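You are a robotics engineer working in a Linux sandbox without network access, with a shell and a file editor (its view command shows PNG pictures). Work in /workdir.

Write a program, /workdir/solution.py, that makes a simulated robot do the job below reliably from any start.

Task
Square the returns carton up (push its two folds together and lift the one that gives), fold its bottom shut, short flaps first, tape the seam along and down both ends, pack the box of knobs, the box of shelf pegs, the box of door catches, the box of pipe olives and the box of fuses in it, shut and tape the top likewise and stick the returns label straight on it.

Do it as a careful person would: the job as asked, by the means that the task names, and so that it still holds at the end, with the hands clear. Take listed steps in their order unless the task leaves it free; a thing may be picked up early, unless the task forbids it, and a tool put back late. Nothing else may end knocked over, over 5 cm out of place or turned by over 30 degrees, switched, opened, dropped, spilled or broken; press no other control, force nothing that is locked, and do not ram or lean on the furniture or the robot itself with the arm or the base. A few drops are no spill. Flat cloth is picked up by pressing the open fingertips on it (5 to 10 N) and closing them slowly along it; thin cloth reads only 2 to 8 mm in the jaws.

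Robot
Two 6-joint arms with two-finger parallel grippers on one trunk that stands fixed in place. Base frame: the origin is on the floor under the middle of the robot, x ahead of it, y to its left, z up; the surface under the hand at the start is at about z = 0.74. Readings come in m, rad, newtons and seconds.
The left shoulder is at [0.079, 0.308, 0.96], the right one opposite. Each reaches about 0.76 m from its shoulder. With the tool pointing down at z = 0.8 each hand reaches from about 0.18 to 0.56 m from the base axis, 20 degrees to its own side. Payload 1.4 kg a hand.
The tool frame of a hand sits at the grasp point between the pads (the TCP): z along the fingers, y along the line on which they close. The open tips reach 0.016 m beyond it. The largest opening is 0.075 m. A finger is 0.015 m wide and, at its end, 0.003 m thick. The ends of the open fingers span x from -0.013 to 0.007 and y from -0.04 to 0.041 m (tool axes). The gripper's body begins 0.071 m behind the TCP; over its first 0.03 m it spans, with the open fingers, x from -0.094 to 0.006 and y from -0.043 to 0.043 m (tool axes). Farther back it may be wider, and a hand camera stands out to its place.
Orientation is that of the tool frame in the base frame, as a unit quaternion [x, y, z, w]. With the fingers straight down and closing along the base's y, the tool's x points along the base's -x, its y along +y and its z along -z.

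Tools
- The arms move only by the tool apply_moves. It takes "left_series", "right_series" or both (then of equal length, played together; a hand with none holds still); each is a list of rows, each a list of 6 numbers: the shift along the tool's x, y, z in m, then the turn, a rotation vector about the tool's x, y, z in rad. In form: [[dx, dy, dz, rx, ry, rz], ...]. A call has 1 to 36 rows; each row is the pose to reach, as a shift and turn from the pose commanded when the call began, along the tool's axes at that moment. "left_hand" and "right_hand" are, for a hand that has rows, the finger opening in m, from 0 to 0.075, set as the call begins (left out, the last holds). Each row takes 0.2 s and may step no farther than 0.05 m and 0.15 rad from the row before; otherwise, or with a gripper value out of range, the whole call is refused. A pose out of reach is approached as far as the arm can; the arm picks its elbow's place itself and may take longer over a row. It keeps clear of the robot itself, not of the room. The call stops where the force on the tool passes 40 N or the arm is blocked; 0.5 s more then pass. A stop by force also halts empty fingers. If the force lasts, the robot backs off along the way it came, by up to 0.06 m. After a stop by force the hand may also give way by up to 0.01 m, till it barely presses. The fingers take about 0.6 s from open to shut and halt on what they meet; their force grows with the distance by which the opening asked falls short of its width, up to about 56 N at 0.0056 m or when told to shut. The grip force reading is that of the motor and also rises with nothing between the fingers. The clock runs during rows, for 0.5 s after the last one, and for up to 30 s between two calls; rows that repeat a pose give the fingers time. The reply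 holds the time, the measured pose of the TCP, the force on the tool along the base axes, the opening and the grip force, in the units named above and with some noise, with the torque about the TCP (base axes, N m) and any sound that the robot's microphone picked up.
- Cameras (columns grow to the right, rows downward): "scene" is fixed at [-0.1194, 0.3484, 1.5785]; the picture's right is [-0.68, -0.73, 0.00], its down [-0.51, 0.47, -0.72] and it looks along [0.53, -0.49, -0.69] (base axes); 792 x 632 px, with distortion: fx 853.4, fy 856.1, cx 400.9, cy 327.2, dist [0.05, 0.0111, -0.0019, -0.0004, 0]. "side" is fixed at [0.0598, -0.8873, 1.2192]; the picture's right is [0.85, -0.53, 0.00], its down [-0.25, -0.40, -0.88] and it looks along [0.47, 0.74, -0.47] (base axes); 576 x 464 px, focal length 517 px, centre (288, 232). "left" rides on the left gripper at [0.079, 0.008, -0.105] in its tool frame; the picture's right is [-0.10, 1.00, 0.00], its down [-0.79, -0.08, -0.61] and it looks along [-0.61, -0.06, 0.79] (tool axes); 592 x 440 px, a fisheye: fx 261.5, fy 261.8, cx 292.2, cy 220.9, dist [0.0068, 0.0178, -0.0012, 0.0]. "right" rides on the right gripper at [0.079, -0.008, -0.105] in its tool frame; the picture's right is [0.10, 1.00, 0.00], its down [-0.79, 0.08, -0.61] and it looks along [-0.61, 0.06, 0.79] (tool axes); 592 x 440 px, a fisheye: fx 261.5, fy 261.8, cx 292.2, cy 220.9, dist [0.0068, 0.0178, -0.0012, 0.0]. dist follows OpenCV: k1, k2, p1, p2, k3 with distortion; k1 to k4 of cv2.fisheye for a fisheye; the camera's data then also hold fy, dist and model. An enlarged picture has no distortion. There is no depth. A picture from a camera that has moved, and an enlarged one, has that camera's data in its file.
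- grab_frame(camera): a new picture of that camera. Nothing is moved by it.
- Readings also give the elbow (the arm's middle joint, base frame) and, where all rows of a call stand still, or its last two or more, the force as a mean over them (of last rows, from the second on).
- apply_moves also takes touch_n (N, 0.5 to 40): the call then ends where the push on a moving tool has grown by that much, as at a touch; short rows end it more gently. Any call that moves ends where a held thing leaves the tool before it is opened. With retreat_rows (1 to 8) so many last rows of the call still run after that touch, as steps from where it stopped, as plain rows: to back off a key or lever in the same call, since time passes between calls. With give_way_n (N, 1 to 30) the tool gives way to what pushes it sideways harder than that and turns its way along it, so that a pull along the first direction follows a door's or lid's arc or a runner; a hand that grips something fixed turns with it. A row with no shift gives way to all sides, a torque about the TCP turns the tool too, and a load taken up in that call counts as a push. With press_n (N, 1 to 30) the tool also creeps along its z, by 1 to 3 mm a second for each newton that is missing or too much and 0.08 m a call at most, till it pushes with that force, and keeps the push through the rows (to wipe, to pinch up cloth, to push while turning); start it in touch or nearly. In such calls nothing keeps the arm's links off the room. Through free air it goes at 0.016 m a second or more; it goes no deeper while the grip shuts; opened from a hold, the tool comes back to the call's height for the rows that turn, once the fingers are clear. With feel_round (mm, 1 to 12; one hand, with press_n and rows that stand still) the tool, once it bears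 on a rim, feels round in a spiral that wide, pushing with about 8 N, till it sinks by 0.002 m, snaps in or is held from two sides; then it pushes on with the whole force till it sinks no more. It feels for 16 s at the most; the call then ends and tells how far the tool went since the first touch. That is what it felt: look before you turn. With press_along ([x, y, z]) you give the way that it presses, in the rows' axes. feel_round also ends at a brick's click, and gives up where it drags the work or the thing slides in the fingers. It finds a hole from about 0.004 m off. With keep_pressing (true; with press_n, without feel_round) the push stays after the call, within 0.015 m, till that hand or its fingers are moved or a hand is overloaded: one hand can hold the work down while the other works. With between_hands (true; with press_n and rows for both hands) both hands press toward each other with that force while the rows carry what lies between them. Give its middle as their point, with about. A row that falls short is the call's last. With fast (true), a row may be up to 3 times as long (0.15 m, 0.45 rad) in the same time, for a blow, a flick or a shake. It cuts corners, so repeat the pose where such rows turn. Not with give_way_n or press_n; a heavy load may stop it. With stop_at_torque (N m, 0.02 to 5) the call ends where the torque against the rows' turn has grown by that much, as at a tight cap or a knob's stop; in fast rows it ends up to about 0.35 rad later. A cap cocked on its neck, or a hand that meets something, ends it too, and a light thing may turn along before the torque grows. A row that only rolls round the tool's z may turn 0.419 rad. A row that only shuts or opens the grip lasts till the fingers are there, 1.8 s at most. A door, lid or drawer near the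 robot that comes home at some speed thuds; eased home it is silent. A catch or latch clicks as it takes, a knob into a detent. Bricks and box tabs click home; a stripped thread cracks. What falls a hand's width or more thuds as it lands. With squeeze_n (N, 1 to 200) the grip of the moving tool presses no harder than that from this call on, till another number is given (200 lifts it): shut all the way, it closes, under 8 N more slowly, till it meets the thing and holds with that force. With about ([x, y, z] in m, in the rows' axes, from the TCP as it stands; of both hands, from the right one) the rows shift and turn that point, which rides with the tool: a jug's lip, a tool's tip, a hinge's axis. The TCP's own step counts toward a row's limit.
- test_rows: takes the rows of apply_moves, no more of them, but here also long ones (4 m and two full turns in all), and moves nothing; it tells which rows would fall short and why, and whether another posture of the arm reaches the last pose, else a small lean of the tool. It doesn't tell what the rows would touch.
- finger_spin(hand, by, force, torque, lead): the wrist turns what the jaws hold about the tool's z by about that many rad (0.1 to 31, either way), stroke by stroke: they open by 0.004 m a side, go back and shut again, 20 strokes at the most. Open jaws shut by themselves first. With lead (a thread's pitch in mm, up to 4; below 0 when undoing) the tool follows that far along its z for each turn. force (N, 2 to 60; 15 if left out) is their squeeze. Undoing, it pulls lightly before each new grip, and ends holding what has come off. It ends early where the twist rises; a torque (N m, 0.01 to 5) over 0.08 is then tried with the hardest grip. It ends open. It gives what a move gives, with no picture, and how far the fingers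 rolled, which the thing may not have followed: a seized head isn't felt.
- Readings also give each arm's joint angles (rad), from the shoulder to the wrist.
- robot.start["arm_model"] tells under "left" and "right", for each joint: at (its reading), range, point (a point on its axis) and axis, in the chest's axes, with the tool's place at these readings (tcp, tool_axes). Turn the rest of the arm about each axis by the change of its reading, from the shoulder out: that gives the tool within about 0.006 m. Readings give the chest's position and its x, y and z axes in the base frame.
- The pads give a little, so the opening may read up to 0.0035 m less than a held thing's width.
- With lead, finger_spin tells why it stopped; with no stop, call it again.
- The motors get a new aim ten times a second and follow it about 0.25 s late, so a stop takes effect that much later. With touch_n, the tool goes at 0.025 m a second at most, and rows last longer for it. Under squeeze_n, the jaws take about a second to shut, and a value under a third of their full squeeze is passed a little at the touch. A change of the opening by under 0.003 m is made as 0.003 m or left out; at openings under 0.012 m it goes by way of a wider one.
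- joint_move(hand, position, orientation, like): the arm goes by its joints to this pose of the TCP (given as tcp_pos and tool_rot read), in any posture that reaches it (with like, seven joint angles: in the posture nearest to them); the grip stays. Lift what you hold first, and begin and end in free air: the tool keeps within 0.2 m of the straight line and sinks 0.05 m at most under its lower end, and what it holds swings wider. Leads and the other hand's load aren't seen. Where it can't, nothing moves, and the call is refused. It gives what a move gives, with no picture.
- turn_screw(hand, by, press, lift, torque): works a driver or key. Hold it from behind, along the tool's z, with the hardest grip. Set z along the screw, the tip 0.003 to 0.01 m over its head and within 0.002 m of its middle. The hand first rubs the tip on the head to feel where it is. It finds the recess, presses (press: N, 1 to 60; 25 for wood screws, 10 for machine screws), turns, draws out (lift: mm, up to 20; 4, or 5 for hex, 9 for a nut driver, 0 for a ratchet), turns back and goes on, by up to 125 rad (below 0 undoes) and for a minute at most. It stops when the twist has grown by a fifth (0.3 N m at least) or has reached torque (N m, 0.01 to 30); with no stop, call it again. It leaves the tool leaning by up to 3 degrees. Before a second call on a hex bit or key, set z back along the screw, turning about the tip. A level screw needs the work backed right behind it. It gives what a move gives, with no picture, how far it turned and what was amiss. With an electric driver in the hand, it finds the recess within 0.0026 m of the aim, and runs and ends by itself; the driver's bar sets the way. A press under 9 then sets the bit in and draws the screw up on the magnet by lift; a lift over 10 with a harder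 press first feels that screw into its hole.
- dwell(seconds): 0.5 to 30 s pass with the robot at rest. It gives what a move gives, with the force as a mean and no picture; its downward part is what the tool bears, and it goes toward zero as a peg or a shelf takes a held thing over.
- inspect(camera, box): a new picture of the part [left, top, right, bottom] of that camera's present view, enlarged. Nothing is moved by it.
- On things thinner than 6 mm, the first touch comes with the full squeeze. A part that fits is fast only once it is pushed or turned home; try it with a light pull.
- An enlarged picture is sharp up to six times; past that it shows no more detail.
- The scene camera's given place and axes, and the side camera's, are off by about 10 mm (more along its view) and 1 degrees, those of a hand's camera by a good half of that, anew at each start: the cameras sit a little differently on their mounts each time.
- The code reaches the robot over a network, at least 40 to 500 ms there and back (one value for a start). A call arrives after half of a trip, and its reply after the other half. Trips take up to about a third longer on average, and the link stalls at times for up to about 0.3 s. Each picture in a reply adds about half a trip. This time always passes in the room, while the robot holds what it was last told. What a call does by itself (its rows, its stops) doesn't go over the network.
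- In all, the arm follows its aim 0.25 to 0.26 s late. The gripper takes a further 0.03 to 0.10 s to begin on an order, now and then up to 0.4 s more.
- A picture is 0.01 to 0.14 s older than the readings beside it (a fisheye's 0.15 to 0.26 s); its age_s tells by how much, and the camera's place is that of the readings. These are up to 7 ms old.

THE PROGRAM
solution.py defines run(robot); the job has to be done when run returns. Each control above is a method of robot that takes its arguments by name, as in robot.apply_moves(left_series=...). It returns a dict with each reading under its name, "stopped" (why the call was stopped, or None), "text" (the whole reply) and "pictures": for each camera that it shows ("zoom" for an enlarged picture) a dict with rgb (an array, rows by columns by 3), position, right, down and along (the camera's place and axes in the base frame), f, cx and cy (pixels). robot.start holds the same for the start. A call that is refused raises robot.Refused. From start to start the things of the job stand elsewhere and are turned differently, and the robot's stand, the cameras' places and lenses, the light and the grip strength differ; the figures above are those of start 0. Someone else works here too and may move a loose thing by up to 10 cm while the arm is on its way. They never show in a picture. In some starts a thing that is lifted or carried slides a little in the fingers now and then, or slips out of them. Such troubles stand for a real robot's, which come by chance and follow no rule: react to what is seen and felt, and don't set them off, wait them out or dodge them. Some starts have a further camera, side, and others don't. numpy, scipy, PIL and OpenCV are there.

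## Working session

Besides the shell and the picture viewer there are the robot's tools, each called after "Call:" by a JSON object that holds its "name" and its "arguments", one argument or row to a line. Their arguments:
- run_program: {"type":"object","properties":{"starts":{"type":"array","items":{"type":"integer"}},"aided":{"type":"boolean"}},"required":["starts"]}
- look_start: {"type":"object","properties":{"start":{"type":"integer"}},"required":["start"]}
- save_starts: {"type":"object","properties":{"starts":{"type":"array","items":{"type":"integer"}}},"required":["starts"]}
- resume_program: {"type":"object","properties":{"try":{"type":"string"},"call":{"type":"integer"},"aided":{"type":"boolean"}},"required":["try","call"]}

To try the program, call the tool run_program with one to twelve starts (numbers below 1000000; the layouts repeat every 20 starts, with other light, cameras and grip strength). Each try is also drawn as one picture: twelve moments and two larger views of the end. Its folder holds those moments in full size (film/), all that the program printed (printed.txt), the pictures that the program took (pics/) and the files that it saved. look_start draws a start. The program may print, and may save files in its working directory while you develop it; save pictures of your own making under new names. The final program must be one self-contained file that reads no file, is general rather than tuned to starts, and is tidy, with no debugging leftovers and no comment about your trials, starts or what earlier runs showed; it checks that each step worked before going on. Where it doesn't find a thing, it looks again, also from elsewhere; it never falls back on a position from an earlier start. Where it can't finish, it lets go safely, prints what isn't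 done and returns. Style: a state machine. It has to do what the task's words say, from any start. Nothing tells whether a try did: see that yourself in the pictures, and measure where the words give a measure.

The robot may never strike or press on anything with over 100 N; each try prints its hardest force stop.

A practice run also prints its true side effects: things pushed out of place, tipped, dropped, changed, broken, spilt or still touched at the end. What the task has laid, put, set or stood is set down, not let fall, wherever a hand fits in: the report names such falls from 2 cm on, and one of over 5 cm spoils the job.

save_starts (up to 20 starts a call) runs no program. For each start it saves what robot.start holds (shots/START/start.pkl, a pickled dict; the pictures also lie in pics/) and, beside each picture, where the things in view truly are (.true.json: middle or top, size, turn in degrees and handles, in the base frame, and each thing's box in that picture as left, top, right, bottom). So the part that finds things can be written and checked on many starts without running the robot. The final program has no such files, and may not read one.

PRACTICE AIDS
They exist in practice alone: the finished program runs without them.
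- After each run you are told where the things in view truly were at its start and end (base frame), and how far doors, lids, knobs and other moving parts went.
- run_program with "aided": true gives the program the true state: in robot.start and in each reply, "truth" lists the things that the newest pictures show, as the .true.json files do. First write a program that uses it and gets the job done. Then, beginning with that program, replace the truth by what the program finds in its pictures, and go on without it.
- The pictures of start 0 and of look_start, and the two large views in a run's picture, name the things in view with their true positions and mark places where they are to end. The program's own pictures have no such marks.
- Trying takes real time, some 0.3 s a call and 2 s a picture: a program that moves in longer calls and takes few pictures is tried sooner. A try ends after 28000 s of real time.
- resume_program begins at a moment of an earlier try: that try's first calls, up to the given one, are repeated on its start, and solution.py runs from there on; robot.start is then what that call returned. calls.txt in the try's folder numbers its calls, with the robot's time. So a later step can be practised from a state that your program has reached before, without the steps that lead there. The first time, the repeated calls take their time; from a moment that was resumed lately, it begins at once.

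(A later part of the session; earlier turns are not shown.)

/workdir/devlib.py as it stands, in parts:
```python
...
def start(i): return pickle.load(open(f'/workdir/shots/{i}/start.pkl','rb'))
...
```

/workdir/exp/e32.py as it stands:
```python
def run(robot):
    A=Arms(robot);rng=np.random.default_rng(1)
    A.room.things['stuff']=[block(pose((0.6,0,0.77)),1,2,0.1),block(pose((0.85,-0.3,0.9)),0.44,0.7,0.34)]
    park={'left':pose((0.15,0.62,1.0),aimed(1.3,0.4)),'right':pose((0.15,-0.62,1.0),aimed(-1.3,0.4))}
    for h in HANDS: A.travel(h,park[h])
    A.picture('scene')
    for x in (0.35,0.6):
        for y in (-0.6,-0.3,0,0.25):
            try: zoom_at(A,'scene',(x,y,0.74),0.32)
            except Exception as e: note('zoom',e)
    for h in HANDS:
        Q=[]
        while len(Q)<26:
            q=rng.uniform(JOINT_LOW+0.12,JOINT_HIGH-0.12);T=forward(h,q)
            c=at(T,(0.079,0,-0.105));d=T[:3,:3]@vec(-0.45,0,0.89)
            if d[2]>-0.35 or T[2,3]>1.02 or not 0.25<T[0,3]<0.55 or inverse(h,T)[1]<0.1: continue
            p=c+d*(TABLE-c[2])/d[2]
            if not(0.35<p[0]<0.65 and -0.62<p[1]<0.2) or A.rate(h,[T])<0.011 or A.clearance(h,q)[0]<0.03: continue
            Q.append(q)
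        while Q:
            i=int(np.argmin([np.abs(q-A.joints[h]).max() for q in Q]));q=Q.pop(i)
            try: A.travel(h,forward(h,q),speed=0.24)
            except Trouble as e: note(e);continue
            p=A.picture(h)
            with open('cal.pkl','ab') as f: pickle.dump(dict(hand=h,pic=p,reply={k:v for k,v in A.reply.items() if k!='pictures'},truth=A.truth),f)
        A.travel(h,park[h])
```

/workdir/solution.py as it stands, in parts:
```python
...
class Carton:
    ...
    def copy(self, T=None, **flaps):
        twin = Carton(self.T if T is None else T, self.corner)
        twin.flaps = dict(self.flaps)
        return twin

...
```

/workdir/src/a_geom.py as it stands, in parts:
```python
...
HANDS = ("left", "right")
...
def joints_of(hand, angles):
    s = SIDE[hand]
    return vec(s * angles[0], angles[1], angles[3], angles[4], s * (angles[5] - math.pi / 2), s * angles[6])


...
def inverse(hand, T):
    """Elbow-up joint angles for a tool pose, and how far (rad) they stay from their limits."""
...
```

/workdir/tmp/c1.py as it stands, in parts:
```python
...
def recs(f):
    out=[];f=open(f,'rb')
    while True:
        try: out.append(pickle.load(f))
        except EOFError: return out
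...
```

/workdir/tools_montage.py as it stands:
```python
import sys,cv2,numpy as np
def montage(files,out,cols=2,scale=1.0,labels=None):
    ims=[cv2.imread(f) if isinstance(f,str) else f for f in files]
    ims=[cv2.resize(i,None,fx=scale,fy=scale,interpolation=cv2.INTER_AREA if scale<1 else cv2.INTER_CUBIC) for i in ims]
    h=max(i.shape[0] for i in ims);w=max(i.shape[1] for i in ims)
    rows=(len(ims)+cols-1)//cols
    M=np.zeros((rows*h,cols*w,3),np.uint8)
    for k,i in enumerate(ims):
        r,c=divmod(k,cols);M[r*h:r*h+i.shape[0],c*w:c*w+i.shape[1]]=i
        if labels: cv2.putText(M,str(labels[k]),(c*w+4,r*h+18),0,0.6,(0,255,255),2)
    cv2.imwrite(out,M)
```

View /workdir/tmp/a.png

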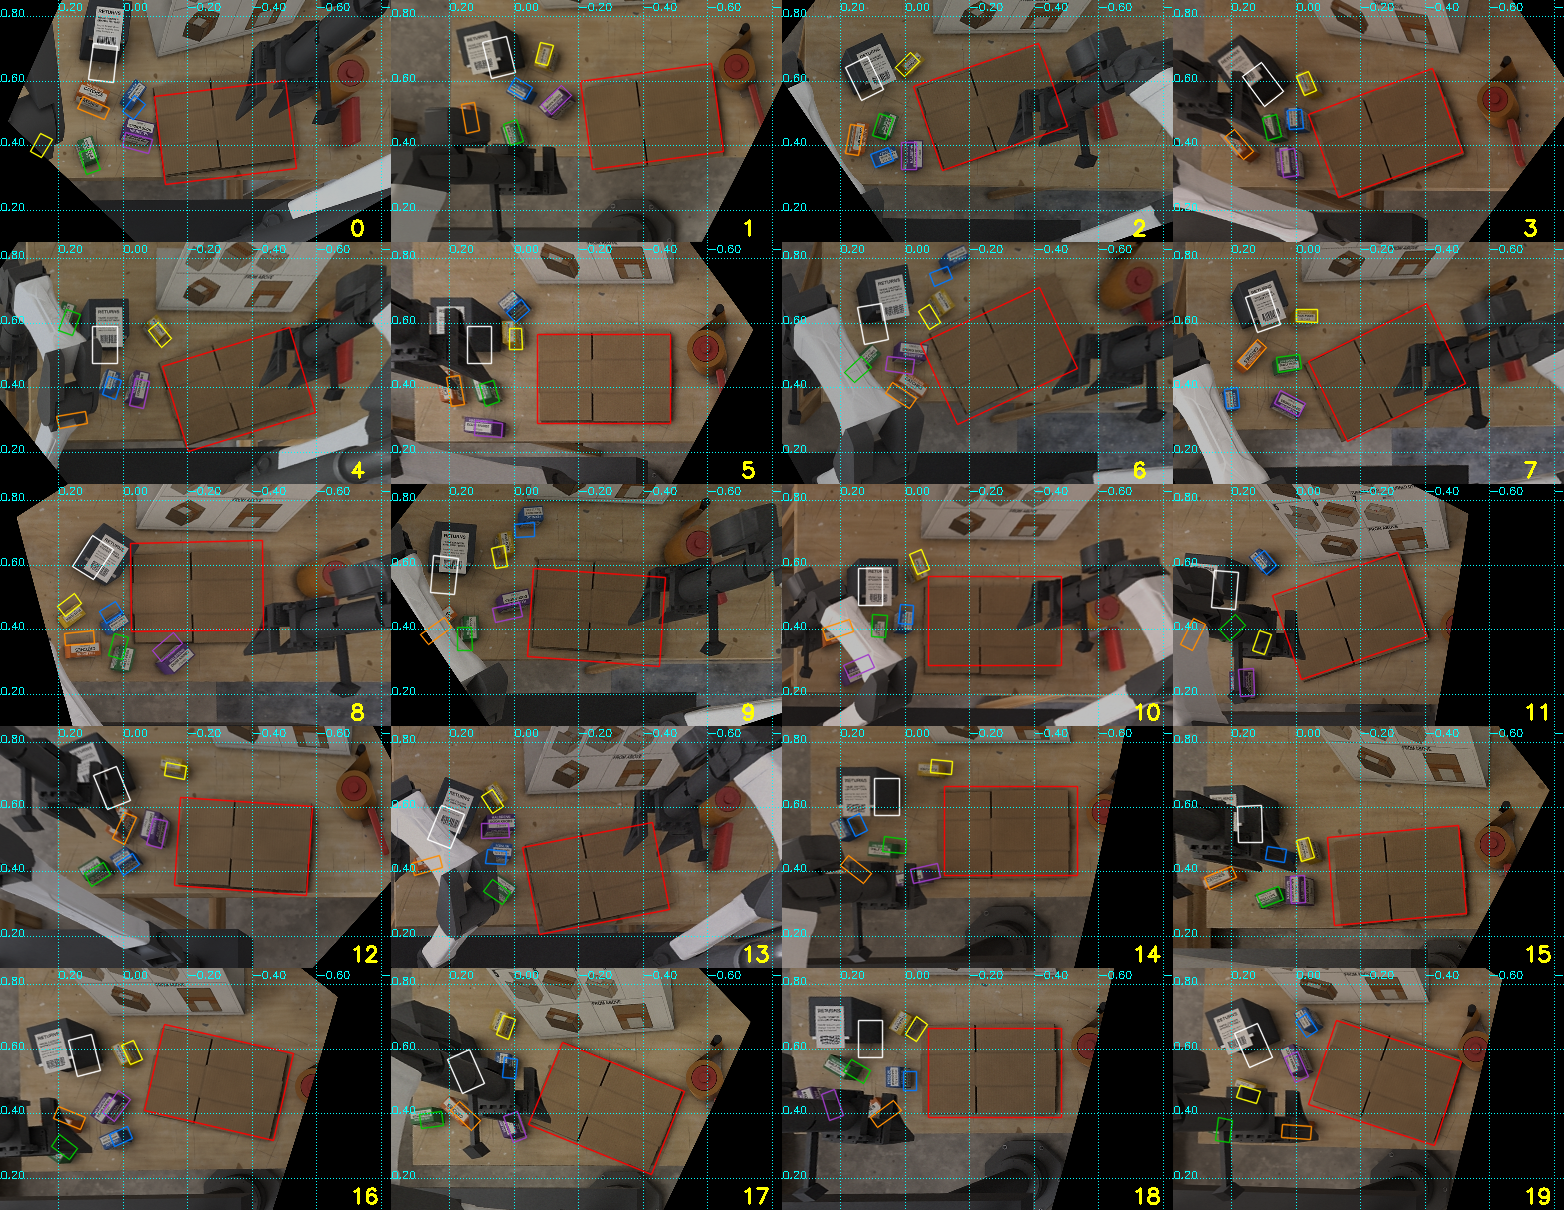

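```bash
cd /workdir
mkdir -p bak && cp -r src bak/src_1500 && cp -r exp bak/exp_1500
cat > tmp/f1.py <<'E'
import sys;sys.path.insert(0,'/workdir');sys.path.insert(0,'/workdir/tmp')
from c1 import *
for s in (5,25,2,47):
    R=recs(f'/workdir/runs/045_start{s}/log.pkl')
    for h in HANDS:
        E=[];D=[];Q=[];prev=None;last=np.zeros(6)
        for r in R:
            if h not in r['rows'][0] or r['reply']['stopped']: continue
            qs=[inverse(h,row[h])[0] for row in r['rows']]
            if prev is not None: qs=[prev]+qs
            for a,b in zip(qs,qs[1:]): last=np.clip(last+(b-a)/0.03,-1,1)
            prev=qs[-1]
            E.append(joints_of(h,r['reply'][h+'_joint angles'])-qs[-1]);D.append(last.copy());Q.append(qs[-1])
        E,D,Q=map(np.array,(E,D,Q));out=''
        for j in range(6):
            A=np.column_stack([D[:,j],np.ones(len(D))]);c=np.linalg.lstsq(A,E[:,j],rcond=None)[0]
            out+=f' | {c[0]*1000:5.1f} {c[1]*1000:5.1f} ±{(E[:,j]-A@c).std()*1000:4.1f}'
        print(s,h[0],len(E),out)
print(R[3]['reply'].keys())
E
python3 tmp/f1.py
```

```text
5 l 30  |  -4.3  -0.8 ± 3.9 | -12.2  -3.3 ± 7.5 | -13.8   6.3 ±11.4 | -10.6  -1.8 ± 9.8 |  -9.8  -0.7 ± 3.8 |  -8.1   1.5 ± 5.7
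5 r 29  |  -5.1   0.1 ± 4.3 | -12.0  -0.6 ± 7.8 | -11.1   0.7 ± 8.6 |  -8.1   2.7 ± 8.8 |  -8.9  -0.7 ± 3.7 |  -4.8   0.7 ± 5.4
25 l 30  |  -3.8  -0.7 ± 3.4 | -10.9  -2.1 ± 5.8 | -10.8   2.3 ± 9.2 |  -8.5   1.0 ± 7.6 |  -9.5  -1.1 ± 5.1 |  -8.0   0.9 ± 4.9
25 r 29  |  -5.6  -1.1 ± 5.6 | -12.8   0.3 ± 4.4 | -11.0   0.1 ± 6.2 |  -6.4   1.5 ± 6.8 |  -8.2  -1.5 ± 5.4 |  -7.3   0.2 ± 7.0
2 l 30  |  -4.3  -0.1 ± 1.9 | -11.6  -0.7 ± 4.7 | -12.3   2.5 ± 7.2 |  -8.8  -0.3 ± 5.6 |  -9.5  -1.0 ± 3.3 |  -5.0  -0.1 ± 3.9
2 r 29  |  -6.0   0.1 ± 2.9 | -13.4   1.8 ± 3.7 | -12.6  -1.8 ± 4.0 |  -9.1   2.2 ± 6.7 |  -9.3  -0.5 ± 3.3 |  -7.5  -0.5 ± 5.3
47 l 30  |  -4.6  -0.3 ± 1.8 | -13.4  -2.6 ± 7.2 | -12.6   5.3 ±12.9 | -10.5  -3.7 ± 7.5 |  -9.2  -0.5 ± 3.1 |  -5.3   0.7 ± 3.3
47 r 29  |  -5.9   1.2 ± 4.4 | -12.3   2.3 ± 4.0 | -10.0  -3.1 ± 5.0 |  -8.6   2.7 ± 5.3 |  -8.8  -0.1 ± 4.7 |  -9.5   0.1 ± 4.5
dict_keys(['stopped', 'text', 'time_s', 'left_tcp_pos', 'left_tool_rot', 'left_force', 'left_ft_torque', 'left_gripper_width', 'left_gripper_force', 'left_joint angles', 'left_elbow', 'right_tcp_pos', 'right_tool_rot', 'right_force', 'right_ft_torque', 'right_gripper_width', 'right_gripper_force', 'right_joint angles', 'right_elbow', "left joints allow a turn about the tool's z of", 'chest position', 'chest axes', 'truth'])
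```

```bash
cd /workdir && cat tmp/c4.py | head -50; python3 - <<'E'
from devlib import *
for i in range(20):
    s=start(i);print(i,s['chest position'],np.round(s['left_tcp_pos'],2),np.round(s['right_tcp_pos'],2),np.round(s['pictures']['scene']['position'],2),round(s['pictures']['scene']['f']),'side' in s['pictures'],s['pictures']['left'].get('model'),s['pictures']['scene'].get('model'))
import glob,pickle,collections
seen={}
for f in glob.glob('runs/*/log.pkl'):
    f=open(f,'rb')
    while True:
        try: r=pickle.load(f)
        except Exception: break
        for k,v in r.get('reply',{}).items():
            if v and not k.startswith(('left_','right_','chest','text','time_s','truth')) and 'joints allow' not in k:
                import re
                seen.setdefault((re.sub(r'\d+','N',k),re.sub(r'[-\d.]+','N',str(v))[:50]),str(v)[:200])
for k,v in list(seen.items())[:30]: print(k[0],'=>',v)
E
```

```text
from c2 import *
def Jb(r):
    J=np.eye(6);c=r['tool'][:3,3]-SHOULDER[r['h']];J[:3,3:]=np.array([np.cross(e,c) for e in np.eye(3)]).T;return J[:,:5]
if __name__=='__main__':
 for s,res in F.items():
    for h in HANDS:
        rs=[r for r in res if r['h']==h and r['frac']>0.8 and r['n']>70]
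        def f0(r): J,Jm,g=rows(r);return np.hstack([J,Jm,Jb(r)])
        def f1(r): J,Jm,g=rows(r);return np.hstack([J,Jm,Jb(r)[:,:3]])
        def f2(r): J,Jm,g=rows(r);return np.hstack([J,Jm,Jb(r)[:,:3],(J*g)[:,1:]])
        def f3(r): J,Jm,g=rows(r);return np.hstack([J,Jm,Jb(r)[:,:3],(J*np.tanh(g/0.03))[:,3:]])
        base=[0.05]*6+[0.005]*3+[0.01]*3
        print(s,h,len(rs))
        for f,sg in ((f0,base+[0.03]*5),(f1,base+[0.03]*3),(f2,base+[0.03]*3+[0.02]*5),(f3,base+[0.03]*3+[0.02]*3)):
            p,chi,sd,e=solve(rs,f,sg);e=np.array(e)
            print('  chi',np.median(chi).round(1),'q',np.degrees(p[:6]).round(1),'mount',(p[6:9]*1000).round(1),np.degrees(p[9:12]).round(1),(p[12:]*1000).round(1),'rms',(e[:,:3].std()*1000).round(1),np.degrees(e[:,3:].std()).round(2))
        if s==5: print((sd*1000).round(1))
0 [-0.0001, -0.0001, 0.9598] [0.29 0.42 0.95] [ 0.32 -0.23  0.96] [-0.12  0.35  1.58] 853 True fisheye radial
1 [0.0001, -0.0, 0.9602] [0.31 0.38 0.95] [ 0.27 -0.29  0.99] [ 0.27 -0.81  1.61] 606 True fisheye radial
2 [0.0, 0.0001, 0.9599] [0.29 0.43 1.01] [ 0.34 -0.2   0.96] [0.1  0.43 1.69] 818 True fisheye radial
3 [-0.0002, 0.0001, 0.9599] [0.29 0.42 0.96] [ 0.29 -0.16  0.99] [-0.09 -1.    1.63] 853 True fisheye radial
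4 [0.0001, -0.0001, 0.9599] [0.3  0.39 0.95] [ 0.29 -0.31  0.96] [-0.18  0.55  1.91] 853 True fisheye radial
5 [0.0, 0.0001, 0.96] [0.29 0.43 1.02] [ 0.28 -0.18  1.02] [ 0.06 -0.77  1.48] 605 True fisheye radial
6 [0.0001, 0.0, 0.96] [0.29 0.41 0.95] [ 0.3  -0.26  0.96] [0.1  0.49 1.65] 577 True fisheye radial
7 [-0.0001, 0.0, 0.9599] [0.29 0.42 0.99] [ 0.34 -0.19  0.96] [0.18 0.48 1.66] 567 True fisheye radial
8 [-0.0001, 0.0002, 0.96] [0.28 0.44 0.96] [ 0.34 -0.19  0.96] [0.23 0.57 1.67] 853 True fisheye radial
9 [-0.0, 0.0001, 0.9598] [0.28 0.44 1.  ] [ 0.33 -0.22  0.96] [0.1  0.44 1.66] 796 True fisheye radial
10 [0.0002, 0.0001, 0.9601] [0.29 0.43 0.95] [ 0.37 -0.24  0.96] [-0.1   0.92  2.27] 853 True fisheye radial
11 [0.0, 0.0001, 0.96] [0.31 0.13 0.98] [ 0.31 -0.11  0.96] [ 0.27 -0.64  1.65] 705 True fisheye radial
12 [0.0002, 0.0001, 0.9599] [0.3  0.39 0.95] [ 0.31 -0.24  1.01] [-0.22 -1.04  1.7 ] 839 True fisheye radial
13 [-0.0001, -0.0001, 0.9599] [0.28 0.44 0.96] [ 0.3  -0.15  1.02] [-0.17  0.56  1.94] 853 True fisheye radial
14 [-0.0001, -0.0001, 0.9601] [0.29 0.41 1.01] [ 0.34 -0.2   0.96] [ 0.4  -0.74  1.63] 608 True fisheye radial
15 [0.0001, -0.0002, 0.96] [0.29 0.42 0.96] [ 0.34 -0.19  0.96] [ 0.15 -0.88  1.43] 678 True fisheye radial
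16 [0.0, 0.0, 0.9599] [0.29 0.43 1.  ] [ 0.29 -0.16  1.02] [ 0.29 -0.78  1.52] 692 True fisheye radial
17 [0.0002, 0.0001, 0.9603] [0.28 0.43 0.99] [ 0.33 -0.22  0.96] [ 0.2  -0.72  1.55] 651 True fisheye radial
18 [0.0002, -0.0, 0.96] [0.28 0.43 1.02] [ 0.34 -0.2   0.96] [ 0.4  -0.79  1.5 ] 608 True fisheye radial
19 [-0.0, -0.0002, 0.9599] [0.28 0.43 1.01] [ 0.32 -0.23  1.  ] [ 0.35 -0.75  1.54] 691 True fisheye radial
right hand out of reach, approached as far as the arm can => row 10 (row 10: joint 4 at its end (1 is at the shoulder); short by 0.011 m and 0.07 rad)
heard => snap, rip, rip, rip
heard => rip, rip
heard => rip
heard => snap
stopped => stopped in row 1 (left hand): the force on the tool changed by as much as was asked; the commanded pose now lies on the row's line, as far along as the tool got
stopped in row N (left hand) => the force on the tool changed by as much as was asked; the commanded pose now lies on the row's line, as far along as the tool got
stopped => stopped in row 1 (right hand): the force on the tool changed by as much as was asked; the commanded pose now lies on the row's line, as far along as the tool got
stopped in row N (right hand) => the force on the tool changed by as much as was asked; the commanded pose now lies on the row's line, as far along as the tool got
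stopped => stopped in row 7 (left hand): the arm was blocked (hand on something outside); the commanded pose is now the measured one
stops so far => 1
stopped in row N (left hand) => the arm was blocked (hand on something outside); the commanded pose is now the measured one
left hand out of reach, approached as far as the arm can => row 12 (row 12: the arm would meet the robot's body; short by 0.004 m and 0.017 rad)
stopped => stopped in row 6 (right hand): the held thing left the tool; the commanded pose is now the measured one
stopped in row N (right hand) => the held thing left the tool; the commanded pose is now the measured one
stops so far => 1, the hardest at 43 N
stopped in row N (right hand) => the force on the tool passed its limit at 43 N (the readings are from after the stop); the commanded pose is now the measured one
heard => snap, rip
stopped => stopped in row 5 (left hand): the arm was blocked; the commanded pose is now the measured one
stopped in row N (left hand) => the arm was blocked; the commanded pose is now the measured one
stopped => stopped in row 24 (right hand): the arm was blocked; the commanded pose is now the measured one
stopped in row N (right hand) => the arm was blocked; the commanded pose is now the measured one
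```

```bash
cd /workdir && python3 - <<'E'
import cv2,numpy as np,glob
fs=['shots/3/pics/000_left.png','shots/12/pics/000_right.png']+sorted(glob.glob('runs/032*/pics/*right.png'))[-1:]+sorted(glob.glob('runs/038*/pics/*left.png'))[-1:]
ims=[cv2.imread(f) for f in fs];print(fs)
cv2.imwrite('tmp/a.png',np.vstack([np.hstack(ims[:2]),np.hstack(ims[2:4])]))
E
```

```text
['shots/3/pics/000_left.png', 'shots/12/pics/000_right.png', 'runs/032_start5/pics/168_right.png', 'runs/038_start5/pics/228_left.png']
```

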